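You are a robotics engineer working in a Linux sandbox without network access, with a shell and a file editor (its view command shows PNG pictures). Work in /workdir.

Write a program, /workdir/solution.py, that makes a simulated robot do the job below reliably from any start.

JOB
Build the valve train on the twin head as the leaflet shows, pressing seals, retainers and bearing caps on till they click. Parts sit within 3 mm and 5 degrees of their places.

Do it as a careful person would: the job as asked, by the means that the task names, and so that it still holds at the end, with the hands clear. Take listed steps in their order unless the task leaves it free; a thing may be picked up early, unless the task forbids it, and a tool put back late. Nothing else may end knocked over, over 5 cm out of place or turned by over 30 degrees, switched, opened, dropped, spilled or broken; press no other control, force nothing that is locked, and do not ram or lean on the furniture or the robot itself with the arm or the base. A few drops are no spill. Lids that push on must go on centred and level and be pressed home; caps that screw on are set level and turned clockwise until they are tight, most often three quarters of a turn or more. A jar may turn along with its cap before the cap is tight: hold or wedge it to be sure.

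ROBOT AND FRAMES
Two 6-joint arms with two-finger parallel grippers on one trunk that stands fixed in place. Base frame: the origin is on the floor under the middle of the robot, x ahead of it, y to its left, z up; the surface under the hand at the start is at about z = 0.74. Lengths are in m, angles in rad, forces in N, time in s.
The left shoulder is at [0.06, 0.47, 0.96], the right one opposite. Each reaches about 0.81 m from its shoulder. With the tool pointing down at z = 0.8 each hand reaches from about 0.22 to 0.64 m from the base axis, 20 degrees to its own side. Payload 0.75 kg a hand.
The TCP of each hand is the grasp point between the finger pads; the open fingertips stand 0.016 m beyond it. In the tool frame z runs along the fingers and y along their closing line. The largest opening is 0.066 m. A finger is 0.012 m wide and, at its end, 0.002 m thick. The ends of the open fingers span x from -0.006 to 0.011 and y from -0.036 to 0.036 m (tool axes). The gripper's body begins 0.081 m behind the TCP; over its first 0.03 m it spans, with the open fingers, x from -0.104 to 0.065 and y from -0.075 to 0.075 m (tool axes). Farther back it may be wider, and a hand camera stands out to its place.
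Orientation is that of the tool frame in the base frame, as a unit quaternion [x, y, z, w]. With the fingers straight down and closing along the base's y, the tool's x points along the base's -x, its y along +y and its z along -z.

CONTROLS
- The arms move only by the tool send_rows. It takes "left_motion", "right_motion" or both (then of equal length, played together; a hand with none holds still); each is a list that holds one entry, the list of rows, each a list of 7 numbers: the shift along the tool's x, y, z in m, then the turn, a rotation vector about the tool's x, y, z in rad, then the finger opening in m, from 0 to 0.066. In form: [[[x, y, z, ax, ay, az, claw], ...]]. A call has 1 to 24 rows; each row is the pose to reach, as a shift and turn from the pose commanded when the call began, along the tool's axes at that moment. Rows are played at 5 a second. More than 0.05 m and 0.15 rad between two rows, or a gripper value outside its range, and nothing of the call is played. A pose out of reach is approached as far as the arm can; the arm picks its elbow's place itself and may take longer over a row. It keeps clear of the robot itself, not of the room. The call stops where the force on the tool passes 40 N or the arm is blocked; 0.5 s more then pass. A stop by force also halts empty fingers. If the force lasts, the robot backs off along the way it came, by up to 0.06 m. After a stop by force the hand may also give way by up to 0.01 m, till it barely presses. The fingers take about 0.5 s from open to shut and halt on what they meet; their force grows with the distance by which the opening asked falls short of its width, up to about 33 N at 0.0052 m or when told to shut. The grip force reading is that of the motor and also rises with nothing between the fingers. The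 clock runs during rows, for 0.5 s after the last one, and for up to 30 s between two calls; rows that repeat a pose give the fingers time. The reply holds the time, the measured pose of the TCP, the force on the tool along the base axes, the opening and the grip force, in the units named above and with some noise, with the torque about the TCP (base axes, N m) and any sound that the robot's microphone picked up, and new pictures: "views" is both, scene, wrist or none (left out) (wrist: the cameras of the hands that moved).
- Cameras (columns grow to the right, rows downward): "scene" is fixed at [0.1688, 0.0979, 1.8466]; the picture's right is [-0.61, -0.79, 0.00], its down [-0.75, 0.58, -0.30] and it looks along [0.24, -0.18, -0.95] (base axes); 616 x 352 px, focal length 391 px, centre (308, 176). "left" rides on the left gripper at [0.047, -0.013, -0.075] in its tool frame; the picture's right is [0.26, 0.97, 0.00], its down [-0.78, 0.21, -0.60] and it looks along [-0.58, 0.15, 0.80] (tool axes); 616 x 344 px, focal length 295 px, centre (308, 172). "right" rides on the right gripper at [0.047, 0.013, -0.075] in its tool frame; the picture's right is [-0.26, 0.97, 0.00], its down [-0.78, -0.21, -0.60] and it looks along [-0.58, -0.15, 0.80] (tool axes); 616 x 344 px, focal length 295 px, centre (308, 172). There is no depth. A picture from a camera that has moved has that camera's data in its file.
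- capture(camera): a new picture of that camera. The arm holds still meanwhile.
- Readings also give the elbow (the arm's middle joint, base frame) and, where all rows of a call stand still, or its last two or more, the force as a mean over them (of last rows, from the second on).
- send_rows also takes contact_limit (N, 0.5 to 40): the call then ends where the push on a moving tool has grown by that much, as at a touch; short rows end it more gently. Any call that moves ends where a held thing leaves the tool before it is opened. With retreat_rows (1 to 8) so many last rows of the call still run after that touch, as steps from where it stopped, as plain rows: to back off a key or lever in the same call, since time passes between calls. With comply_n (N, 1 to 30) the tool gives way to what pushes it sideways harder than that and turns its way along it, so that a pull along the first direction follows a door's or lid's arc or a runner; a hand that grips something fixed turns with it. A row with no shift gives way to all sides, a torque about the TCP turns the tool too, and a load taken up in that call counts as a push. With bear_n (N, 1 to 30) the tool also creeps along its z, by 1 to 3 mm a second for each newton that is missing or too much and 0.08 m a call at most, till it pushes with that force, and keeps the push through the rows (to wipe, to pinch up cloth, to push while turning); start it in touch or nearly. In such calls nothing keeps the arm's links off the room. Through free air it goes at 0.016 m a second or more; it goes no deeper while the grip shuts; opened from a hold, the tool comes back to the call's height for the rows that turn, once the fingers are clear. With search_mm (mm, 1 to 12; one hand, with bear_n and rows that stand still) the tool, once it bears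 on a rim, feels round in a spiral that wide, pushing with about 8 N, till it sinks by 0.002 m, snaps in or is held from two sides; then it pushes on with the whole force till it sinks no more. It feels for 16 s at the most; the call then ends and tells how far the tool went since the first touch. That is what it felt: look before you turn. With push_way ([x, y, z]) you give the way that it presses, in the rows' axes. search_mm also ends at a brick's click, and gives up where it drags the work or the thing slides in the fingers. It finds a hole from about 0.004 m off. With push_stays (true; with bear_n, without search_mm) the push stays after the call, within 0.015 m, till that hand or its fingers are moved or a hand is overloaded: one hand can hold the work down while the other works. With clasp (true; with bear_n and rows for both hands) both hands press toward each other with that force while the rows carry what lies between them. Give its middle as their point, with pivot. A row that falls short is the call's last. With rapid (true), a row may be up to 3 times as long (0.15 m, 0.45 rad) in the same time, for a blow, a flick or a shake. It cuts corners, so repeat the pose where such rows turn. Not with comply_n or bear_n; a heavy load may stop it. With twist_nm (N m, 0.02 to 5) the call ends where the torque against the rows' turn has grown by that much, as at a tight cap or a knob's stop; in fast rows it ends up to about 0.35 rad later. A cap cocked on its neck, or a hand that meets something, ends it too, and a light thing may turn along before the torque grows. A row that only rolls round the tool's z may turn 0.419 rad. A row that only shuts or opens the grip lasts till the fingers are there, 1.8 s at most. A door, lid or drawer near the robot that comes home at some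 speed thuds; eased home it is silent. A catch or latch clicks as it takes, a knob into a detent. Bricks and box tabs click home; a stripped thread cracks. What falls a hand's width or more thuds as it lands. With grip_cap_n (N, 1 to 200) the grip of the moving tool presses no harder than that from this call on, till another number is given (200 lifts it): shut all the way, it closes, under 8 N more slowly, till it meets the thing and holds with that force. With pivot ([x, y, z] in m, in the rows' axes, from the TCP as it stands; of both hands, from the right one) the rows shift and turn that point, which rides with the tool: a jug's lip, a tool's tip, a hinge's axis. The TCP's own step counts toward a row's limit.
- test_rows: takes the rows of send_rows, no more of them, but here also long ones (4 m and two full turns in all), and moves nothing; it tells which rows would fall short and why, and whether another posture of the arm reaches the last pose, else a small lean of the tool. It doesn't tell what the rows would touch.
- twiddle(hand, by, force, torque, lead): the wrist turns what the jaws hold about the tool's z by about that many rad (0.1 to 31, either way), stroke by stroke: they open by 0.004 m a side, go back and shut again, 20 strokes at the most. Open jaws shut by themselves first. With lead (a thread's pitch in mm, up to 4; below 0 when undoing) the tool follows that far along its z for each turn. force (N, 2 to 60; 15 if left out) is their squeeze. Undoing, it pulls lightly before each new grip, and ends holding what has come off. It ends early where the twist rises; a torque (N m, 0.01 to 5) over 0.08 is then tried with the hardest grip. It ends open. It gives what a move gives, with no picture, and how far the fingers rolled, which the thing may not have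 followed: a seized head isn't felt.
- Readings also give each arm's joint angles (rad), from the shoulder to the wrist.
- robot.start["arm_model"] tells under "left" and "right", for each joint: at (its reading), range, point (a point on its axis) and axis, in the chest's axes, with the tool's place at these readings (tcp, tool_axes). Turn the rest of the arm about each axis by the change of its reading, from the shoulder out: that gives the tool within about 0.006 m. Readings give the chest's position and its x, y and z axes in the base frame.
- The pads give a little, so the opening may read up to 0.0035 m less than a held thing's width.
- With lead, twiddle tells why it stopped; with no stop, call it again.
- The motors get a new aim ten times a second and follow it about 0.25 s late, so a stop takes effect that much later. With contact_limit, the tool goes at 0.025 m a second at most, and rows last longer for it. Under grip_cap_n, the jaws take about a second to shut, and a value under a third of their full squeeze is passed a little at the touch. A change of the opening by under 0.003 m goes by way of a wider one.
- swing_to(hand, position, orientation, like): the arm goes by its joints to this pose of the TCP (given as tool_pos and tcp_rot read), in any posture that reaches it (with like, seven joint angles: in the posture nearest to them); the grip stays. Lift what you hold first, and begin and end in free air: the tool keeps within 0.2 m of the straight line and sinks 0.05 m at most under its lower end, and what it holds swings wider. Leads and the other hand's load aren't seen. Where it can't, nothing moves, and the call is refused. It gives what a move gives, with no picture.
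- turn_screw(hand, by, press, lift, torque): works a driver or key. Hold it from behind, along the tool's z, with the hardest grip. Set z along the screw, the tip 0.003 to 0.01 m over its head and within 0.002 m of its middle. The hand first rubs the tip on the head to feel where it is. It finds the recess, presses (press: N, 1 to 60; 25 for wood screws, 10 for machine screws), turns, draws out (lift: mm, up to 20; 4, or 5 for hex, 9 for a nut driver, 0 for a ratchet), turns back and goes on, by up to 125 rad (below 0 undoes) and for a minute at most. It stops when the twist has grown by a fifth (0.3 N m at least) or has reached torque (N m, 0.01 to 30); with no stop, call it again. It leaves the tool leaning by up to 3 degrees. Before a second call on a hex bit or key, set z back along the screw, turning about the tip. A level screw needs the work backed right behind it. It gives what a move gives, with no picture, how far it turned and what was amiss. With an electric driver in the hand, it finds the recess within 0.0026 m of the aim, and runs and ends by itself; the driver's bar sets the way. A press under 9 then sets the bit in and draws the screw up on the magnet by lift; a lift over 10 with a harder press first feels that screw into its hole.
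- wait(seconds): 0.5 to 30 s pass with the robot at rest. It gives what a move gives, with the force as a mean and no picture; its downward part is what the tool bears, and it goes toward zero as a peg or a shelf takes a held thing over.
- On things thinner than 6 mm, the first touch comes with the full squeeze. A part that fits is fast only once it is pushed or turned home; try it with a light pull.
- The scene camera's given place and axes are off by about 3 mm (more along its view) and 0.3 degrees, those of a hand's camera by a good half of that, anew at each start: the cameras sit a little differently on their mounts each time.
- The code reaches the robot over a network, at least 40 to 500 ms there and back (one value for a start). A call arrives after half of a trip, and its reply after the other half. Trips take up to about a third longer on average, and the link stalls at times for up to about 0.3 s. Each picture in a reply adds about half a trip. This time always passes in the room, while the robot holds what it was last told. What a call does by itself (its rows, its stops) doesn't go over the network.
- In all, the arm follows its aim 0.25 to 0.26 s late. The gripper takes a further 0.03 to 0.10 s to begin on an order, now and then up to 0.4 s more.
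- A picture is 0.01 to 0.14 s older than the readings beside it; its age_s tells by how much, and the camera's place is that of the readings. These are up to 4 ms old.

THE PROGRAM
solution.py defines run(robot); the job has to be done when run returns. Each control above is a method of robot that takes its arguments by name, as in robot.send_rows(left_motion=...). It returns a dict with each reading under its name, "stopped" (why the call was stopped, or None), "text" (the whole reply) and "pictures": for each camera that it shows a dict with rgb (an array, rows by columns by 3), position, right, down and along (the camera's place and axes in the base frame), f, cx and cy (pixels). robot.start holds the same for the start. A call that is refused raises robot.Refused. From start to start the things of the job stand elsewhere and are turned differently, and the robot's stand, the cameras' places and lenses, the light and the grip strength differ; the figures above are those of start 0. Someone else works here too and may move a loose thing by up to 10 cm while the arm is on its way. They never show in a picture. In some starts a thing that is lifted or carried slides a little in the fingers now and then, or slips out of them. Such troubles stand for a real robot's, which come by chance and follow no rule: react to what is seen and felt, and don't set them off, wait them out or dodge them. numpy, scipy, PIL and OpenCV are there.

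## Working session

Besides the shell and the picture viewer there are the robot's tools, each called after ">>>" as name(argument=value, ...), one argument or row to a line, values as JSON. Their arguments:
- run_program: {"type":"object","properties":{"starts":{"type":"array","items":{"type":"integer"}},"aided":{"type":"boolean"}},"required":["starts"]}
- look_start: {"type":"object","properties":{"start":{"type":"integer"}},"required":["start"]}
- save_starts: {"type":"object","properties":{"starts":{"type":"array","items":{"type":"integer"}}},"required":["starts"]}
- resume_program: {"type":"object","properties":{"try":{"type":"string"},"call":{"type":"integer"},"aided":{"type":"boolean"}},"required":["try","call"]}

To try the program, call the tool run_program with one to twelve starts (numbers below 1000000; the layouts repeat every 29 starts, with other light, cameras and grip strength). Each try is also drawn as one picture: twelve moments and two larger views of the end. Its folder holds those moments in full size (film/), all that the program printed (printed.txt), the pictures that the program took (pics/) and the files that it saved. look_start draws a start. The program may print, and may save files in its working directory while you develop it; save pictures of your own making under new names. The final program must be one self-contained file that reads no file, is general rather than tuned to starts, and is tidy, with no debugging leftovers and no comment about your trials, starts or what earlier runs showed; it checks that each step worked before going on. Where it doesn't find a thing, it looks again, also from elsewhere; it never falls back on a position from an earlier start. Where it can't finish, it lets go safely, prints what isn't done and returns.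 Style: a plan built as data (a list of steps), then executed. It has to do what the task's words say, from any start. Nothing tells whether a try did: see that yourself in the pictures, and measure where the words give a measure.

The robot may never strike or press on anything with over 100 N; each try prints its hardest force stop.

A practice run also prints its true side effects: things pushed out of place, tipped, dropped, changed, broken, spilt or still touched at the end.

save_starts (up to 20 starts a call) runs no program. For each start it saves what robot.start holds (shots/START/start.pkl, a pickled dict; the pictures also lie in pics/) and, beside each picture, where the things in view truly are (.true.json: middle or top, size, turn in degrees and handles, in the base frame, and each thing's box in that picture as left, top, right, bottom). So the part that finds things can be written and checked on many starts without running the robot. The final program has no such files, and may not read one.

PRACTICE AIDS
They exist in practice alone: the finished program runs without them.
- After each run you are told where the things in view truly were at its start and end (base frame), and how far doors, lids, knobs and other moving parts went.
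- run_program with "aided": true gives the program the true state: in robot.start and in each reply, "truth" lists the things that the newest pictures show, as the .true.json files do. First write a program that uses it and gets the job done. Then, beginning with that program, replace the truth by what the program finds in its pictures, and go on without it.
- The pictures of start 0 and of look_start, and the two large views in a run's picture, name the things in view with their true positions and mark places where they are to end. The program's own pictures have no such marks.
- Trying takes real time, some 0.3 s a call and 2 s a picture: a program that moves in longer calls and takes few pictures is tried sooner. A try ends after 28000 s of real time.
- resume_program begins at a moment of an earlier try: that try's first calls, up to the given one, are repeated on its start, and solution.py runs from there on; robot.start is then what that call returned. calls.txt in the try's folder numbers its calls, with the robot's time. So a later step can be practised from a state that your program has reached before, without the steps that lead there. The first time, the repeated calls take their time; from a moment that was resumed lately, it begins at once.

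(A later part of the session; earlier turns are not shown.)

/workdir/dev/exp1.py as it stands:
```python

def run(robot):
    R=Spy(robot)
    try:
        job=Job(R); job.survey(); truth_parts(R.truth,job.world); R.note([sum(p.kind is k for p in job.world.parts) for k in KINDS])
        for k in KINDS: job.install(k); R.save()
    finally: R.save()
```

```bash
cd /workdir; ls; wc -l src/*.py dev/*.py; cat mk.sh; ls runs
```

```text
dev
mk.sh
old
pics
runs
shots
solution.py
src
start0
v
    98 src/a_base.py
   348 src/b_edges.py
    49 src/b_hand.py
   210 src/c_things.py
   223 src/d_arm.py
   226 src/e_space.py
    82 src/f_head.py
    63 src/g_world.py
   205 src/h_find.py
   235 src/i_job.py
    13 dev/an1.py
    23 dev/an2.py
    40 dev/an3.py
    14 dev/an4.py
    17 dev/an5.py
    12 dev/an6.py
     9 dev/an7.py
    30 dev/ba0.py
     9 dev/crop.py
    23 dev/err0.py
     7 dev/exp1.py
    28 dev/exp2.py
    18 dev/exp3.py
     6 dev/exp4.py
    19 dev/finger.py
    42 dev/finger2.py
    22 dev/finger3.py
    18 dev/fric.py
    13 dev/fric2.py
    76 dev/geo.py
    20 dev/kin.py
    25 dev/layouts.py
    51 dev/m_head.py
     2 dev/m_head2.py
    24 dev/m_housing.py
    45 dev/m_small.py
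    15 dev/mont.py
     9 dev/pic.py
    34 dev/survey.py
    38 dev/survey2.py
    34 dev/sv.py
     3 dev/t1.py
     6 dev/t2.py
    27 dev/t3.py
     7 dev/t4.py
     5 dev/t5.py
    23 dev/t6.py
     8 dev/t7.py
    16 dev/t8.py
    37 dev/t9.py
    12 dev/t_plan.py
    45 dev/x2.py
    33 dev/x3.py
    53 dev/xlib.py
     9 dev/zoom.py
  2759 total
#!/bin/sh
cd /workdir; cat src/[a-i]_*.py dev/x3.py ${1:-dev/exp1.py} > solution.py; python -c "import solution"; date
003_start3
004_start0
005_start0
006_start11
006_start23
006_start6
006_start9
007_start0
008_start0
008_start11
008_start19
008_start23
009_start0
009_start19
010_start0
011_start0
012_start1
012_start13
012_start17
012_start18
012_start20
012_start21
012_start22
012_start28
012_start3
012_start4
012_start6
012_start9
```

```bash
cd /workdir; cat src/a_base.py src/b_edges.py src/b_hand.py
```

```text
import copy
import itertools
import math
import re
from functools import cached_property

import cv2
import numpy as np
from scipy.optimize import least_squares, linear_sum_assignment
from scipy.spatial.transform import Rotation

cv2.setNumThreads(1)
MM = 1e-3
DEG = math.pi / 180
EX, EY, EZ = np.eye(3)
HANDS = ("left", "right")


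# ---------------------------------------------------------------- geometry

def turn(vector):
    return cv2.Rodrigues(np.asarray(vector, float).reshape(3, 1))[0]


def turn_of(matrix):
    return Rotation.from_matrix(matrix).as_rotvec()


def about_z(angle):
    c, s = math.cos(angle), math.sin(angle)
    return np.array([[c, -s, 0], [s, c, 0], [0, 0, 1.0]])


def about_y(angle):
    c, s = math.cos(angle), math.sin(angle)
    return np.array([[c, 0, s], [0, 1, 0], [-s, 0, c]])


def norm(vector):
    return float(np.linalg.norm(vector))


def unit(vector):
    return np.asarray(vector, float) / (np.linalg.norm(vector, axis=-1, keepdims=True) + 1e-12)


def wrap(angle):
    return (angle + math.pi) % (2 * math.pi) - math.pi


def turn_between(a, b):
    """The shortest turn that takes the direction a to the direction b."""
    axis = np.cross(a, b)
    if norm(axis) < 1e-9:
        axis = np.cross(a, EX if abs(a[0]) < 0.9 else EY) * 1e-9
    return turn(axis / norm(axis) * math.atan2(norm(axis), np.dot(a, b)))


def angle_between(a, b):
    return math.atan2(norm(np.cross(a, b)), np.dot(a, b))


class Pose:
    """A place and a turn; a @ b chains poses, a(points) maps points."""

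    def __init__(self, p=(0, 0, 0), r=None):
        self.p = np.array(p, float)
        self.r = np.eye(3) if r is None else np.array(r, float)

    def __matmul__(self, other):
        return Pose(self.p + self.r @ other.p, self.r @ other.r)

    def __call__(self, points):
        return np.asarray(points) @ self.r.T + self.p

    @property
    def inv(self):
        return Pose(-self.p @ self.r, self.r.T)

    @property
    def yaw(self):
        return math.atan2(self.r[1, 0], self.r[0, 0])

    def shifted(self, shift):
        return Pose(self.p + shift, self.r)

    def nudged(self, step, pivot=None):
        """Shifted by step[:3] and turned by step[3:] about the pivot, in outer axes."""
        pivot = self.p if pivot is None else pivot
        r = turn(step[3:])
        return Pose(pivot + r @ (self.p - pivot) + step[:3], r @ self.r)

    def step_from(self, other):
        return np.r_[self.p - other.p, turn_of(self.r @ other.r.T)]


def level(x, y, z, yaw=0.0):
    return Pose((x, y, z), about_z(yaw))


# ---------------------------------------------------------------- wire models

class Shape:
    """Sample points along a thing's edges, and the solids that hide them. Given in mm."""

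    def __init__(self, spacing=2.0):
        self.spacing = spacing
        self.points, self.tangents = np.zeros((0, 3)), np.zeros((0, 3))
        self.boxes, self.rods, self.flanks = [], [], []

    def _add(self, points, tangents):
        self.points = np.vstack([self.points, points * MM])
        self.tangents = np.vstack([self.tangents, unit(tangents)])

    def _along(self, a, b):
        n = max(2, int(round(norm(b - a) / self.spacing)))
        return a + np.outer((np.arange(n) + 0.5) / n, b - a)

    def line(self, a, b):
        a, b = np.array(a, float), np.array(b, float)
        points = self._along(a, b)
        self._add(points, np.tile(b - a, (len(points), 1)))

    def rectangle(self, x0, x1, y0, y1, z):
        corners = [(x0, y0, z), (x1, y0, z), (x1, y1, z), (x0, y1, z)]
        for i in range(4):
            self.line(corners[i - 1], corners[i])

    def ring(self, centre, radius, axes=(EX, EY), arc=(0, 360)):
        n = max(10, int(round(radius * (arc[1] - arc[0]) * DEG / self.spacing * 1.3)))
        a = (arc[0] + (np.arange(n) + 0.5) / n * (arc[1] - arc[0]))[:, None] * DEG
        u, v = axes
        self._add(np.array(centre) + radius * (np.cos(a) * u + np.sin(a) * v), np.cos(a) * v - np.sin(a) * u)

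    def box(self, x0, x1, y0, y1, z0, z1, edges=""):
        """A solid block; edges names those that show: t(op), b(ottom), u(pright)."""
        self.boxes.append(np.sort([[x0, y0, z0], [x1, y1, z1]], axis=0) * MM)
        if "t" in edges:
            self.rectangle(x0, x1, y0, y1, z1)
        if "b" in edges:
            self.rectangle(x0, x1, y0, y1, z0)
        if "u" in edges:
            for x in (x0, x1):
                for y in (y0, y1):
                    self.line((x, y, z0), (x, y, z1))

    def rod(self, a, b, radius, edges="s"):
        """A solid cylinder; edges names those that show: s(ides), its ends a and b."""
        a, b = np.array(a, float), np.array(b, float)
        axis = unit(b - a)
        self.rods.append(np.r_[a * MM, axis, norm(b - a) * MM, radius * MM])
        u = unit(np.cross(EY, axis))
        for name, end in (("a", a), ("b", b)):
            if name in edges:
                self.ring(end, radius, (u, np.cross(axis, u)))
        if "s" in edges:
            self.flanks.append((self._along(a, b) * MM, axis, radius * MM))

    def outline(self, eye):
        """Edge points and their directions as seen from eye, in the shape's own frame."""
        points, tangents = [self.points], [self.tangents]
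        for spine, axis, radius in self.flanks:
            across = eye - spine[0] - axis * np.dot(eye - spine[0], axis)
            far = norm(across)
            if far > 1.5 * radius:
                toward, aside = across / far * radius ** 2 / far, np.cross(axis, across / far)
                aside = aside * radius * math.sqrt(1 - (radius / far) ** 2)
                points += [spine + toward + aside, spine + toward - aside]
                tangents += [np.tile(axis, (2 * len(spine), 1))]
        return np.vstack(points), np.vstack(tangents)

    def front(self, points, eye, grow=0.0):
        """How far along the way from each point to the eye (own frame) the last solid ends; -1 where none is met."""
        way = eye - points
        spans = [(np.zeros((1, len(points))), np.full((1, len(points)), -1.0))]
        if self.boxes:
            boxes = np.array(self.boxes)
            inverse = 1 / np.where(abs(way) < 1e-9, 1e-9, way)
            t0 = (boxes[:, None, 0] - grow - points) * inverse
            t1 = (boxes[:, None, 1] + grow - points) * inverse
            spans.append((np.minimum(t0, t1).max(2), np.maximum(t0, t1).min(2)))
        if self.rods:
            rods = np.array(self.rods)
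            axis, length, radius = rods[:, 3:6], rods[:, 6:7], rods[:, 7:8] + grow
            offset = points - rods[:, None, :3]
            h, dh = np.einsum("kni,ki->kn", offset, axis), axis @ way.T
            dh = np.where(abs(dh) < 1e-9, 1e-9, dh)
            a = (way ** 2).sum(1) - dh ** 2 + 1e-12
            b = np.einsum("kni,ni->kn", offset, way) - h * dh
            root = np.sqrt(np.maximum(b * b - a * ((offset ** 2).sum(2) - h * h - radius ** 2), 0))
            t0, t1 = (-grow - h) / dh, (length + grow - h) / dh
            spans.append((np.maximum((-b - root) / a, np.minimum(t0, t1)), np.minimum((root - b) / a, np.maximum(t0, t1))))
        enter, leave = (np.vstack(ends) for ends in zip(*spans))
        return np.where(np.maximum(enter, 0) < np.minimum(leave, 1), leave, -1).max(0)

    def distance(self, points):
        """How far each point (own frame) lies outside the solids."""
        nearest = np.full(len(points), np.inf)
        for low, high in self.boxes:
            nearest = np.minimum(nearest, outside(np.maximum(low - points, points - high)))
        for rod in self.rods:
            offset = points - rod[:3]
            h = offset @ rod[3:6]
            aside = np.sqrt(np.maximum((offset ** 2).sum(1) - h * h, 0))
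            nearest = np.minimum(nearest, outside(np.c_[aside - rod[7], np.maximum(-h, h - rod[6])]))
        return nearest

    @cached_property
    def bounds(self):
        corners = [corner for box in self.boxes for corner in box]
        for rod in self.rods:
            width = rod[7] * np.sqrt(np.maximum(1 - rod[3:6] ** 2, 0))
            corners += [end + side * width for end in (rod[:3], rod[:3] + rod[6] * rod[3:6]) for side in (1, -1)]
        return np.min(corners, 0), np.max(corners, 0)


def outside(excess):
    return np.sqrt((np.maximum(excess, 0) ** 2).sum(1)) + np.minimum(excess.max(1), 0)


def hidden(points, eye, bodies, grow=0.0):
    """Which points lie behind or in one of the bodies (shape, pose)."""
    result = np.zeros(len(points), bool)
    for shape, pose in bodies:
        back = pose.inv
        result |= shape.front(back(points), back(eye), grow) >= 0
    return result


# ---------------------------------------------------------------- pictures

MAT_COLOUR = np.array([100.0, 130.0, 165.0])


def ramp(value, zero, one):
    return np.clip((value - zero) / (one - zero), 0, 1)


def contrast(tone, a, b):
    return (tone[..., a] - tone[..., b]) / (tone[..., a] + tone[..., b] + 20)


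# Paints: each turns a picture in nominal light, with so many pixels to the metre, into one that brings something out.

def plain(tone, scale):
    return tone


def lightened(tone, scale):
    return 23 * np.sqrt(tone)


def rubber_edges(tone, scale):
    light = lightened(tone, scale)
    return np.dstack([2.2 * (light[..., 1] - light[..., 2]), 0.8 * light[..., 1]])


def rubber(tone, scale):
    return ramp(contrast(tone, 1, 2), -0.06, 0.03) * ramp(contrast(tone, 1, 0), 0.06, 0.14)


def coil(tone, scale):
    """The blue of springs, closed up between the coils."""
    size = int(np.clip(11 * MM * scale, 3, 35)) | 1
    blue = (255 * ramp(contrast(tone, 2, 1), 0.14, 0.25)).astype(np.uint8)
    closed = cv2.morphologyEx(blue, cv2.MORPH_CLOSE, cv2.getStructuringElement(cv2.MORPH_ELLIPSE, (size, size)))
    return closed.astype(np.float32) / 255


def coil_edges(tone, scale):
    return 80 * cv2.GaussianBlur(coil(tone, scale), (0, 0), 0.7)


def black(tone, scale):
    return ramp(tone[..., 2], 140, 105) * ramp(contrast(tone, 2, 0), 0.23, 0.18) * ramp(contrast(tone, 1, 2), 0.03, 0)


def grey(tone, scale):
    return ramp(contrast(tone, 2, 0), 0.2, 0.14)


def white(tone, scale):
    return grey(tone, scale) * ramp(tone[..., 1], 140, 180)


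def brass(tone, scale):
    return ramp(contrast(tone, 0, 2), 0.08, 0.2) * (tone[..., 0] > 0.9 * tone[..., 1])


class View:
    """A picture with its camera's pose (x right, y down, z along)."""

    def __init__(self, picture):
        self.rgb = np.asarray(picture["rgb"], np.uint8)
        self.f = float(picture["f"])
        self.centre = np.array([picture["cx"] - 0.5, picture["cy"] - 0.5])
        u, _, v = np.linalg.svd(np.array([picture["right"], picture["down"], picture["along"]], float).T)
        self.pose = Pose(picture["position"], u @ v)
        self.covered = np.zeros(self.rgb.shape[:2], np.uint8)
        self.mat = MAT_COLOUR

    def project(self, points):
        local = (np.asarray(points) - self.pose.p) @ self.pose.r
        depth = np.maximum(local[..., 2:], 1e-3)
        return local[..., :2] / depth * self.f + self.centre

    def scale(self, point):
        """Pixels to the metre at a point."""
        return self.f / max((point - self.pose.p) @ self.pose.r[:, 2], 0.02)

    def ray(self, pixels):
        flat = (np.asarray(pixels, float) - self.centre) / self.f
        return np.concatenate([flat, np.ones(flat.shape[:-1] + (1,))], -1) @ self.pose.r.T

    def at_height(self, pixels, z):
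        rays = self.ray(pixels)
        return self.pose.p + rays * (z - self.pose.p[2]) / np.minimum(rays[..., 2:], -1e-3)

    def open_at(self, pixels, margin=2):
        """Which pixels lie in the picture and are not behind a finger."""
        h, w = self.covered.shape
        u, v = np.moveaxis(np.rint(np.clip(pixels, -1, 1e4)).astype(int), -1, 0)
        inside = (u >= margin) & (v >= margin) & (u < w - margin) & (v < h - margin)
        return inside & (self.covered[np.clip(v, 0, h - 1), np.clip(u, 0, w - 1)] == 0)

    def shows(self, points, margin=2):
        return self.open_at(self.project(points), margin)

    def painted(self, paint, scale, low=(0, 0), high=(None, None)):
        tone = self.rgb[low[1]:high[1], low[0]:high[0]] * (MAT_COLOUR / self.mat).astype(np.float32)
        return paint(cv2.GaussianBlur(tone, (0, 0), 0.7), scale)

    def sample(self, pixels, paint, scale):
        """The painted picture at the pixels (rows, ..., 2)."""
        flat, size, margin = pixels.reshape(-1, 2), np.array(self.rgb.shape[1::-1]), 4 + 8 * MM * scale
        low = np.clip(flat.min(0) - margin, 0, size - 2).astype(int)
        image = self.painted(paint, scale, low, np.clip(flat.max(0) + margin, low + 2, size).astype(int))
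        places = (pixels - low).astype(np.float32).reshape(len(pixels), -1, 2)
        found = cv2.remap(image, places, None, cv2.INTER_LINEAR, borderMode=cv2.BORDER_REPLICATE)
        return found.reshape(pixels.shape[:-1] + image.shape[2:])

    def balance(self, usual):
        """Takes the mat's colour as the measure of the light; the usual one where little mat shows."""
        pixels = self.rgb[::4, ::4][self.covered[::4, ::4] == 0] + 1.0
        red, green, blue = pixels.T
        matlike = (blue > 1.35 * red) & (blue < 2.2 * red) & (blue > 1.1 * green) & (blue < 1.5 * green) & (green > 60)
        self.mat = np.median(pixels[matlike], 0) if matlike.sum() > 500 else usual


def edge_profiles(view, pixels, normals, reach, paint, scale):
    """How strong an edge lies across each normal, at whole pixels from -reach to reach."""
    spots = pixels[:, None] + np.arange(-reach - 1, reach + 2)[:, None] * normals[:, None]
    lanes = spots[:, :, None] + np.array([-1, 0, 1])[:, None] * (normals[:, ::-1] * (1, -1))[:, None, None]
    values = view.sample(lanes, paint, scale).reshape(lanes.shape[:3] + (-1,))
    ahead, aside = values[:, 2:] - values[:, :-2], values[:, :, 2] - values[:, :, 0]
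    across = np.sqrt(((3 * ahead[:, :, 0] + 10 * ahead[:, :, 1] + 3 * ahead[:, :, 2]) ** 2).mean(2)) / 32
    along = np.sqrt(((3 * aside[:, :-2] + 10 * aside[:, 1:-1] + 3 * aside[:, 2:]) ** 2).mean(2)) / 32
    return across, (along < 0.55 * across + 0.5) & view.open_at(spots[:, 1:-1], 1)


def find_edges(view, pixels, normals, reach, paint, scale, keep=3):
    """The few strongest edges along each normal: their offsets (px) and strengths (0 to 1)."""
    strength, valid = edge_profiles(view, pixels, normals, reach + 1, paint, scale)
    before, here, after = strength[:, :-2], strength[:, 1:-1], strength[:, 2:]
    peaks = np.where((here >= before) & (here > after) & valid[:, 1:-1] & (here > 2.5), here, 0)
    offsets = np.arange(-reach, reach + 1) + 0.5 * (after - before) / np.maximum(2 * here - before - after, 1e-3)
    best = np.argsort(-peaks, 1)[:, :keep]
    peaks = np.take_along_axis(peaks, best, 1)
    weights = np.minimum(peaks / 12, 1) * np.sqrt(peaks / (peaks[:, :1] + 1e-6))
    return np.where(peaks > 0, np.take_along_axis(offsets, best, 1), 99), weights


def visible_edges(view, bodies, blockers=()):
    """The edge points of the bodies (shape, pose) that the view shows, with their normals in it."""
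    eye = view.pose.p
    points, tangents = [], []
    for shape, pose in bodies:
        p, t = shape.outline(pose.inv(eye))
        points.append(pose(p))
        tangents.append(t @ pose.r.T)
    points, tangents = np.vstack(points), np.vstack(tangents)
    keep = view.shows(points, 3)
    points, tangents = points[keep], tangents[keep]
    for group, grow in ((bodies, -0.35 * MM), (blockers, 1.2 * MM)):
        keep = ~hidden(points, eye, group, grow)
        points, tangents = points[keep], tangents[keep]
    pixels = view.project(points)
    ahead = view.project(points + 0.1 * MM * tangents) - pixels
    normals = unit(ahead)[:, ::-1] * (1, -1)
    heading = np.rint(np.arctan2(normals[:, 1], normals[:, 0]) * 4 / math.pi) % 4
    cells = np.floor(pixels / 2.5) @ (4, 4000) + heading
    keep = np.unique(cells, return_index=True)[1]
    return points[keep], pixels[keep], normals[keep]


def edge_jacobian(view, points, normals, pivot):
    """Pixels along each normal for a shift of the points and a turn about the pivot."""
    local = (points - view.pose.p) @ view.pose.r
    slope = np.c_[normals, -(normals * local[:, :2]).sum(1) / local[:, 2]] * (view.f / local[:, 2:])
    slope = slope @ view.pose.r.T
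    return np.c_[slope, np.cross(points - pivot, slope)]


def spread(shift, tilt, spin=None, height=None):
    """The weight matrix of a guess that is good to so many mm and degrees."""
    sigma = np.r_[np.array([shift, shift, shift if height is None else height]) * MM,
                  np.array([tilt, tilt, tilt if spin is None else spin]) * DEG]
    return np.diag(sigma ** -2.0)


class Fit:
    """Where a thing's edges fit best, how well, and how sure that is."""

    def __init__(self, pose, share=0.0, count=0, weight=None, cost=0.0):
        self.pose, self.share, self.count, self.cost = pose, share, count, cost
        self.weight = np.zeros((6, 6)) if weight is None else weight


def fit_edges(views, shapes, guess, prior, reaches=(6, 3, 2), blockers=(), anchor=None, paint=plain):
    """Moves a rigid group of shapes (shape, pose in the group) till its edges lie on the views' edges."""
    pose, anchor = guess, anchor or guess
    result = Fit(pose)
    for reach in reaches:
        rows, offsets, strengths = [], [], []
        for view in views:
            points, pixels, normals = visible_edges(view, [(s, pose @ p) for s, p in shapes], blockers)
            if len(points):
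                found, strength = find_edges(view, pixels, normals, reach, paint, view.scale(pose.p))
                rows.append(edge_jacobian(view, points, normals, pose.p))
                offsets.append(found)
                strengths.append(strength)
        if sum(map(len, rows)) < 6:
            return Fit(pose)
        rows, offsets, strengths = np.vstack(rows), np.vstack(offsets), np.vstack(strengths)
        drift, step = pose.step_from(anchor), np.zeros(6)
        for scale in np.geomspace(0.7 * reach, max(0.5, 0.15 * reach), 6):
            miss = offsets - (rows @ step)[:, None]
            votes = strengths * np.exp(-0.5 * (miss / scale) ** 2)
            votes /= (votes.sum(1, keepdims=True) + 0.15) * max(scale, 0.8) ** 2
            weight = rows.T @ (rows * votes.sum(1)[:, None])
            step += np.linalg.solve(weight + prior, rows.T @ (votes * miss).sum(1) - prior @ (drift + step))
        miss = offsets - (rows @ step)[:, None]
        hits = (np.minimum(2 * strengths, 1) * np.exp(-0.5 * (miss / 0.8) ** 2)).max(1)
        pose = pose.nudged(step)
        result = Fit(pose, hits.mean(), hits.sum(), weight, (drift + step) @ prior @ (drift + step))
    return result


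# ---------------------------------------------------------------- the gripper as its camera sees it

OPEN = 66 * MM
TIP = 16.3 * MM
# Corners of a finger in the tool frame (mm), y counted outward from its half of the opening.
FAR_TIP, NEAR_TIP, HEEL = (-1.4, 0, 16.3), (8.35, 0, 16.3), (8.35, 2, 16.3)
FAR_ROOT, NEAR_ROOT = (-23.8, 6.3, -45.8), (17.9, 22.6, -30.8)
FINGER_HULLS = (
    [FAR_TIP, NEAR_TIP, HEEL, (-28, 7.5, -58), (-28, 30, -58), (20.5, 28.5, -44), (18, 6, -44)],
    [(21 + 10.3 * math.cos(a), y, -52.5 + 10.3 * math.sin(a)) for a in np.arange(16) * math.pi / 8 for y in (9.5, 25)]
    + [(-28, 9.5, -58), (-28, 30, -58), (28, 30, -62), (-28, 9.5, -85), (-28, 40, -85)])


def on_finger(corners, side, gap):
    return (np.array(corners, float) + (0, gap / MM / 2, 0)) * (1, side, 1)


def finger_edges(gap):
    shape = Shape(1.0)
    for side in (1, -1):
        for a, b, end in ((FAR_TIP, FAR_ROOT, 0.75), (FAR_TIP, NEAR_TIP, 0.9), (HEEL, NEAR_ROOT, 0.75)):
            a, b = on_finger([a, b], side, gap)
            shape.line(a + 0.07 * (b - a), a + end * (b - a))
    return shape


def cover_fingers(view, mount, gap):
    """Marks the pixels that the fingers hide."""
    for side in (1, -1):
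        for hull in FINGER_HULLS:
            local = mount.inv(on_finger(hull, side, gap) * MM)
            pixels = local[:, :2] / np.maximum(local[:, 2:], 4 * MM) * view.f + view.centre
            cv2.fillConvexPoly(view.covered, cv2.convexHull(np.rint(pixels).astype(np.int32)), 1)
    view.covered = cv2.dilate(view.covered, np.ones((5, 5), np.uint8))


def tool_pose(reply, hand):
    return Pose(reply[hand + "_tool_pos"], Rotation.from_quat(reply[hand + "_tcp_rot"]).as_matrix())


def find_mount(reply, hand):
    """The camera's pose in the tool frame, set right by where it sees the fingers."""
    view = View(reply["pictures"][hand])
    view.pose = tool_pose(reply, hand).inv @ view.pose
    edges = finger_edges(reply[hand + "_finger_gap"])
    fit = fit_edges([view], [(edges, Pose())], Pose(), spread(2, 0.15), (16, 10, 5, 3, 2))
    return fit.pose.inv @ view.pose if fit.share > 0.5 else view.pose
```

```bash
cd /workdir; cat src/c_things.py src/d_arm.py
```

```text
# ---------------------------------------------------------------- the things of the job (sizes in mm)

TABLE = 0.74
STEMS = (-63, -21, 21, 63)
STEM_TIP = 106.5
DOWEL_TOP = 90.7
HOUSING_FOOT = 81.5
TOWER_TOP = 42.2


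def head_shape():
    """Its x points to the sprocket's end, and z up from the table."""
    shape = Shape(2.5)
    shape.box(-134.7, 134.7, -59.6, 59.6, 0.2, 12, "tb")
    shape.box(-112.9, 112.9, -41.9, 41.9, 12, 58.2, "tu")
    shape.box(-110, 110, -39.25, 39.25, 12, 62, "t")
    shape.rectangle(59.7, 110.2, -56.8, -47.1, 12)
    for end in (1, -1):
        shape.box(end * 86.4, end * 109.4, -25.3, 25.3, 62, 81.4, "tu")
        shape.rod((end * 98, 0, 81.4), (end * 98, 0, DOWEL_TOP - 2), 3.7, "sa")
        shape.ring((end * 98, 0, DOWEL_TOP), 2.5)
        for side in (1, -1):
            shape.ring((end * 126, side * 51, 12.2), 5.5)
    shape.spacing = 1.5
    for x in STEMS:
        shape.rod((x, 0, 73.5), (x, 0, STEM_TIP), 2.65, "sb")
        shape.rod((x, 0, 63.3), (x, 0, 73.5), 4.5, "sab")
        shape.rod((x, 0, 62), (x, 0, 63.3), 9, "b")
    return shape


def seal_shape():
    shape = Shape(0.8)
    shape.rod((0, 0, 0.2), (0, 0, 9), 7, "sa")
    shape.rod((0, 0, 9.5), (0, 0, 13), 6.4, "sab")
    shape.ring((0, 0, 13), 3)
    shape.ring((0, 0, 0), 4.9)
    return shape


def spring_shape():
    shape = Shape(1.5)
    shape.rod((0, 0, 0.4), (0, 0, 35.6), 11.8, "sab")
    return shape


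def retainer_shape():
    shape = Shape(1.0)
    shape.rod((0, 0, 3.5), (0, 0, 11), 12, "sab")
    shape.rod((0, 0, 0), (0, 0, 3.5), 8, "")
    shape.ring((0, 0, 11), 5.2)
    return shape


def tappet_shape():
    shape = Shape(1.2)
    shape.rod((0, 0, 0.6), (0, 0, 23), 15, "sa")
    shape.rod((0, 0, 23), (0, 0, 24), 14.3, "b")
    return shape


def housing_shape():
    shape = Shape(2.0)
    shape.box(-110.5, 110.5, -25.4, 25.4, 0, 21, "tbu")
    for x in STEMS:
        shape.ring((x, 0, 21), 15.75)
    for end in (1, -1):
        shape.box(end * 88.5, end * 107.5, -25.4, 25.4, 21, 32)
        for side in (1, -1):
            shape.box(end * 88.5, end * 107.5, side * 10.1, side * 25.4, 21, TOWER_TOP, "t")
            shape.rod((end * 98.2, side * 18, TOWER_TOP), (end * 98.2, side * 18, 48.5), 2.5, "sb")
            for x in (88.5, 107.5):
                shape.line((end * x, side * 25.4, 21), (end * x, side * 25.4, TOWER_TOP))
    return shape


def camshaft_shape():
    """Its x runs along the shaft to the sprocket, from midway between the journals."""
    shape = Shape(1.5)

    def piece(x0, x1, radius, edges):
        shape.rod((x0, 0, 0), (x1, 0, 0), radius, edges)

    breaks = [-83.8] + [x + side * 6 for x in STEMS for side in (-1, 1)] + [83.8]
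    for x0, x1 in zip(breaks[::2], breaks[1::2]):
        piece(x0, x1, 7.6, "sab")
    for x in STEMS:
        piece(x - 6, x + 6, 12, "")
    for end in (1, -1):
        piece(end * 84, end * 86, 12.2, "a")
        piece(end * 86, end * 108.2, 9.8, "sb")
    piece(108.2, 115, 7.6, "s")
    piece(115, 120.5, 20, "sab")
    return shape


def cap_shape():
    """Its x runs along the camshaft."""
    shape = Shape(1.2)
    shape.box(-8.55, 8.55, -24.65, 24.65, 16.7, 18, "t")
    shape.box(-9.9, 9.9, -25, 25, 0, 16.7)
    for side in (1, -1):
        shape.ring((0, side * 18, 18), 3.5)
        shape.ring((side * 9.9, 0, -1), 10.1, (EY, EZ), (20, 160))
        shape.line((-9.9, side * 25, 0.3), (9.9, side * 25, 0.3))
        for end in (1, -1):
            shape.line((end * 9.9, side * 10, 0.3), (end * 9.9, side * 25, 0.3))
            shape.line((end * 9.9, side * 25, 0), (end * 9.9, side * 25, 16.7))
    return shape


def rest_shape():
    shape = Shape()
    shape.box(-110, 110, -22, 22, 0, 6, "t")
    for end in (1, -1):
        shape.box(end * 91, end * 105, -19, 19, 6, 19)
        for side in (1, -1):
            shape.box(end * 91, end * 105, side * 11, side * 19, 6, 31)
    return shape


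def board_shape():
    shape = Shape(3.0)
    shape.box(-125, 125, -135, 135, 0, 6, "t")
    return shape


def seal_skin():
    """Where a seal is green, and where it is not."""
    green, other = Shape(), Shape()
    green.rod((0, 0, 9.2), (0, 0, 13), 6.4)
    green.rod((0, 0, 0.2), (0, 0, 1), 4.4)
    other.rod((0, 0, 0.3), (0, 0, 9.1), 7)
    other.rod((0, 0, 12), (0, 0, 13.1), 2.8)
    return green, other


def camshaft_skin():
    """Where the camshaft is black, and where it is not."""
    dark, other = Shape(), Shape()
    dark.rod((-110, 0, 0), (115, 0, 0), 7.6)
    dark.rod((115, 0, 0), (120.5, 0, 0), 20)
    for x0, x1, radius in [(x - 6, x + 6, 12) for x in STEMS] + [(-108, -84, 10), (84, 108, 10)]:
        other.rod((x0, 0, 0), (x1, 0, 0), radius)
    return dark, other


class Looks:
    """How a thing shows: its shape, its colour and where it has it, and the height (mm) of its clearest outline."""

    def __init__(self, shape, colour, edges, rim, skin=None, symmetry=0):
        self.shape, self.colour, self.edges, self.rim = shape, colour, edges, rim * MM
        self.skin = skin or (shape, Shape())
        self.round = not symmetry
        self.spins = np.arange(symmetry or 24) * 2 * math.pi / (symmetry or 24)
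        low, high = shape.bounds
        self.middle, self.size = (low + high) / 2, high - low
        self.large = self.size.max() > 0.1


class Kind(Looks):
    """A kind of part: how it looks, where the fingers take it, and its seats on the head."""

    def __init__(self, name, looks, widths, hold, seats, entry, click=False, drop=0):
        super().__init__(*looks)
        self.name, self.widths, self.click, self.drop = name, widths, click, drop * MM
        self.hold = np.array(hold) * MM
        self.seats = [Pose(np.array(seat) * MM) for seat in seats]
        self.entry = (entry - seats[0][2]) * MM

    def width(self, azimuth):
        """How wide it is for fingers that lean toward this azimuth of its own frame."""
        return MM * (self.widths if self.round else self.widths[round(azimuth / DEG) % 360])


def on_stems(z):
    return [(x, 0, z) for x in STEMS]


HEAD = head_shape()
BOARD = Looks(board_shape(), white, plain, 6, None, 2)
REST = Looks(rest_shape(), grey, plain, 6, None, 2)
AXLE = HOUSING_FOOT + TOWER_TOP
SEAL = Kind("stem seal", (seal_shape(), rubber, rubber_edges, 12, seal_skin()), 14, (0, 0, 7), on_stems(64.5), STEM_TIP, click=True)
SPRING = Kind("valve spring", (spring_shape(), coil, coil_edges, 18), 24, (0, 0, 26), on_stems(62), STEM_TIP)
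RETAINER = Kind("spring retainer", (retainer_shape(), black, lightened, 11), 24, (0, 0, 8.5), on_stems(95), STEM_TIP, click=True)
HOUSING = Kind("cam housing", (housing_shape(), grey, plain, 21, None, 2), {0: 52, 180: 52}, (0, 0, 9), [(0, 0, HOUSING_FOOT)], STEM_TIP)
TAPPET = Kind("tappet", (tappet_shape(), grey, plain, 24), 30, (0, 0, 18), on_stems(85), HOUSING_FOOT + 21, drop=8)
CAMSHAFT = Kind("camshaft", (camshaft_shape(), black, lightened, 0, camshaft_skin(), 1), {0: 15, 180: 15}, (5, 0, 0), [(0, 0, AXLE)], AXLE + 14)
CAP = Kind("bearing cap", (cap_shape(), grey, plain, 18, None, 2), {0: 52, 90: 20, 180: 52, 270: 20}, (0, 0, 9),
           [(end * 98.2, 0, AXLE) for end in (1, -1)], AXLE + 7, click=True)
KINDS = (SEAL, SPRING, RETAINER, HOUSING, TAPPET, CAMSHAFT, CAP)


class Part:
    """A loose part, where it was last seen."""

    def __init__(self, kind, pose, score=1.0):
        self.kind, self.pose, self.score = kind, pose, score
        self.failures = 0

    @property
    def middle(self):
        return self.pose(self.kind.middle)

    @property
    def lean(self):
        return angle_between(self.pose.r[:, 2], EZ)


# ---------------------------------------------------------------- the arms

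UPPER_ARM, ELBOW_OFFSET, FOREARM, WRIST = 0.3058, 0.1956, 0.3002, 0.1997
SHOULDERS = {"left": np.array([0.06, 0.47, 0.96]), "right": np.array([0.06, -0.47, 0.96])}
DOWN = np.diag([-1.0, 1, -1])
LOWEST = np.array([-2.9, -1.7, 0.55, -2.3, 0.22, -2.95])
HIGHEST = np.array([2.9, 1.19, 3.0, 2.3, 2.12, 2.95])
# The least turn of each joint that is worth taking up its friction for.
TAKE_UP = np.array([1, 2.5, 2.5, 2, 2, 2]) * 1e-3
# How far off the readings may be: joint zeros, bending under weight, the shoulder's place, the camera's aim.
ERROR_SPREAD = np.r_[np.array([1.5, 0.6, 0.8, 3, 2.5, 2.5, 0.5, 0.5, 0.5]) * DEG, [1.0 * MM] * 3, [0.15 * DEG] * 3]


def forward(hand, q):
    """The tool's pose for the angles of waist, shoulder, elbow, forearm roll, wrist and tool roll."""
    waist = about_z(q[0])
    forearm = waist @ about_y(q[1] + q[2])
    tool = forearm @ about_z(q[3]) @ about_y(q[4]) @ about_z(q[5])
    elbow = SHOULDERS[hand] + UPPER_ARM * (waist @ about_y(q[1] + ELBOW_OFFSET))[:, 2]
    return Pose(elbow + FOREARM * forearm[:, 2] + WRIST * tool[:, 2], tool)


def inverse(hand, pose):
    x, y, z = pose.p - WRIST * pose.r[:, 2] - SHOULDERS[hand]
    waist, out = math.atan2(y, x), math.hypot(x, y)
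    bend = math.acos(max(-1, min(1, (out ** 2 + z ** 2 - UPPER_ARM ** 2 - FOREARM ** 2) / (2 * UPPER_ARM * FOREARM))))
    upper = math.atan2(out, z) - math.atan2(FOREARM * math.sin(bend), UPPER_ARM + FOREARM * math.cos(bend))
    m = (about_z(waist) @ about_y(upper + bend)).T @ pose.r
    return np.array([waist, upper - ELBOW_OFFSET, bend + ELBOW_OFFSET, math.atan2(m[1, 2], m[0, 2]),
                     math.acos(max(-1, min(1, m[2, 2]))), math.atan2(m[2, 1], -m[2, 0])])


def joint_errors(q, errors):
    upper, fore = math.sin(q[1] + ELBOW_OFFSET), math.sin(q[1] + q[2])
    loads = np.array([0, (upper + fore) / 2 - 0.8, fore - 0.9, 0, math.sin(q[1] + q[2] + q[4] * math.cos(q[3])), 0])
    return errors[:6] + loads * errors[[6, 6, 7, 7, 8, 8]]


def true_pose(hand, q, errors):
    pose = forward(hand, q + joint_errors(q, errors))
    return Pose(pose.p + errors[9:12], pose.r @ turn(errors[12:]))


def dead_band(q):
    """How far below and above a joint's angle its aim may lie without moving it, by weight and friction."""
    out = UPPER_ARM * math.sin(q[1] + ELBOW_OFFSET) + FOREARM * math.sin(q[1] + q[2])
    middle = np.array([0, 7.5 - 60 * out, -7, 0, -2, 0]) * 1e-3
    half = np.array([3.2, 31 * max(out, 0.1), 5, 3, 4, 3]) * 1e-3
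    return np.array([middle - half, middle + half])


def jacobian(hand, q, point):
    """The shift of a point of the tool, and the tool's turn, for a turn of each joint."""
    here = forward(hand, q) @ Pose(point)
    return np.array([(forward(hand, q + step) @ Pose(point)).step_from(here) for step in np.eye(6) * 1e-4]).T / 1e-4


def leaning(azimuth, tilt):
    """The tool's turn when it points down and its tips lean out toward the azimuth."""
    return about_z(azimuth) @ about_y(-tilt) @ DOWN


class Arm:
    """One arm: what it reads, what it was last told, and how its readings err."""

    def __init__(self, robot, hand):
        self.robot, self.hand = robot, hand
        self.errors = np.zeros(len(ERROR_SPREAD))
        self.mount = find_mount(robot.start, hand)
        self.mat = MAT_COLOUR
        self.claw = OPEN
        self.sounds = set()
        self.read(robot.start)
        self.aim, self.adrift = self.q, True

    def read(self, reply):
        self.reply = reply
        self.q = inverse(self.hand, tool_pose(reply, self.hand))
        self.gap = reply[self.hand + "_finger_gap"]
        self.sounds |= set(re.findall("[a-z]+", " ".join(re.findall("heard:.*", reply["text"]))))

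    @property
    def pose(self):
        return self.pose_at(self.q)

    def pose_at(self, q):
        return true_pose(self.hand, q, self.errors)

    def joints_for(self, pose):
        q = inverse(self.hand, Pose(pose.p - self.errors[9:12], pose.r @ turn(-self.errors[12:])))
        return q - joint_errors(q - self.errors[:6], self.errors)

    def miss(self, goal, point):
        """How far a point of the tool is from where the goal has it."""
        return goal(point) - self.pose(point)

    def anchor(self):
        """In free air: gives the arm an aim that is known exactly, after the robot chose one of its own."""
        if self.adrift:
            aim = self.q + dead_band(self.q).mean(0)
            pose = forward(self.hand, aim)
            try:
                self.played(aim, self.robot.swing_to(
                    hand=self.hand, position=pose.p.tolist(), orientation=Rotation.from_matrix(pose.r).as_quat().tolist(),
                    like=list(self.reply[self.hand + "_joint angles"])))
                self.adrift = bool(self.reply["stopped"])
            except self.robot.Refused:
                pass

    def aims_for(self, path, sticking=False):
        """The aims that lead the joints along the path. sticking: allows for more friction if there is more now."""
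        aims, last, play = [], self.q, self.aim - self.q
        for q in path:
            low, high = dead_band(q)
            if sticking:
                low, high = np.minimum(low, play), np.maximum(high, play)
            play = np.clip(play + (high - low) * (q - last) / TAKE_UP, low, high)
            aims.append(q + play)
            last = q
        return aims

    def paced(self, aims):
        """The aims, with more of them between those that lie too far apart for one row."""
        done, ahead = [self.aim], list(aims)
        while ahead:
            step = forward(self.hand, ahead[0]).step_from(forward(self.hand, done[-1]))
            if norm(step[:3]) > 0.049 or norm(step[3:]) > 0.147:
                ahead.insert(0, (done[-1] + ahead[0]) / 2)
            else:
                done.append(ahead.pop(0))
        return done[1:] or done

    def rows_for(self, aims):
        back = forward(self.hand, self.aim).inv
        steps = [back @ forward(self.hand, aim) for aim in aims]
        return [[[*step.p.tolist(), *turn_of(step.r).tolist(), float(self.claw)] for step in steps]]

    def played(self, aim, reply, own_way=False):
        """Books a call's outcome. Where the robot chose its own way, its aim is guessed from the readings."""
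        self.read(reply)
        if reply["stopped"]:
            self.aim, self.adrift = self.q, True
        elif own_way or "out of reach" in reply["text"]:
            self.aim, self.adrift = self.q + dead_band(self.q)[1], True
        else:
            self.aim = aim

    def play(self, aims, rest=0, look=False, **options):
        """Plays aims, then rests so many rows. Returns why it stopped, if it did."""
        return play_together({self: aims}, rest, look, **options)

    def run(self, path, rest=0, look=False, **options):
        return self.play(self.aims_for(path), rest, look, **options)

    def look(self, anew=False):
        """The hand camera's picture: that of the last reply, if it has one."""
        if anew or self.hand not in (self.reply.get("pictures") or {}):
            self.play([], look=True)
        view = View(self.reply["pictures"][self.hand])
        view.arm, view.q, view.pose = self, self.q, self.pose @ self.mount
        cover_fingers(view, self.mount, self.gap)
        view.balance(self.mat)
        self.mat = view.mat
        return view

    def grip(self, claw, **options):
        self.claw = min(max(claw, 0), OPEN)
        return self.play([], rest=1, **options)

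    def straight(self, goal, step=0.025):
        """Joint angles along the straight way to the goal."""
        start = self.pose
        way = goal.step_from(start)
        count = math.ceil(max(norm(way[:3]) / step, norm(way[3:]) / 0.1, 0.1))
        return [self.joints_for(start.nudged(way * (i + 1) / count)) for i in range(count)]

    def sweep(self, start, end):
        """Joint angles evenly from start to end, as few as the rows allow."""
        places = [forward(self.hand, start + (end - start) * i / 6) for i in range(7)]
        steps = [b.step_from(a) for a, b in zip(places, places[1:])]
        count = math.ceil(6 * max(max(norm(s[:3]) / 0.042, norm(s[3:]) / 0.13, 0.01) for s in steps))
        return [start + (end - start) * (i + 1) / count for i in range(count)]

    def nudge(self, goal, point, slack):
        """A small correction of a point of the tool, mostly by the joints that have little friction.

        slack: how far off each of the three shifts and three turns may stay.
        """
        miss = (goal @ Pose(point)).step_from(self.pose @ Pose(point))
        if norm(miss[:2]) > 3 * MM:
            return self.run([self.joints_for(goal)])
        ease = np.diag(1 / np.array([0.01, 0.0012, 0.0015, 0.006, 0.012, 0.015]))
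        rows = np.vstack([jacobian(self.hand, self.q, point) / slack[:, None], ease])
        step = np.linalg.lstsq(rows, np.r_[miss / slack, np.zeros(6)], rcond=None)[0]
        return self.play(self.aims_for([self.q + step], sticking=True))

    def push(self, point, depth):
        """Aims so much deeper that a point of the tool presses harder straight down."""
        lever = -jacobian(self.hand, self.q, point)[2]
        return self.play([self.aim + lever * depth / (lever @ lever)])

    def ease(self):
        """Takes back what the arm presses with, without moving it."""
        return self.play([self.q + dead_band(self.q).mean(0)])


def play_together(aims, rest=0, look=False, **options):
    """Plays each arm's aims in the same calls. Returns why they stopped, if they did."""
    aims = {arm: arm.paced(way) for arm, way in aims.items()}
    count = max(map(len, aims.values())) + rest
    aims = {arm: (way + way[-1:] * count)[:count] for arm, way in aims.items()}
    robot = next(iter(aims)).robot
    for first in range(0, count, 24):
        chunks = {arm: way[first:first + 24] for arm, way in aims.items()}
        rows = {arm.hand + "_motion": arm.rows_for(chunk) for arm, chunk in chunks.items()}
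        reply = robot.send_rows(**rows, **options, **({"views": "wrist"} if look and first + 24 >= count else {}))
        for arm, chunk in chunks.items():
            arm.played(chunk[-1], reply, "bear_n" in options)
        if reply["stopped"]:
            return reply["stopped"]
    return None
```

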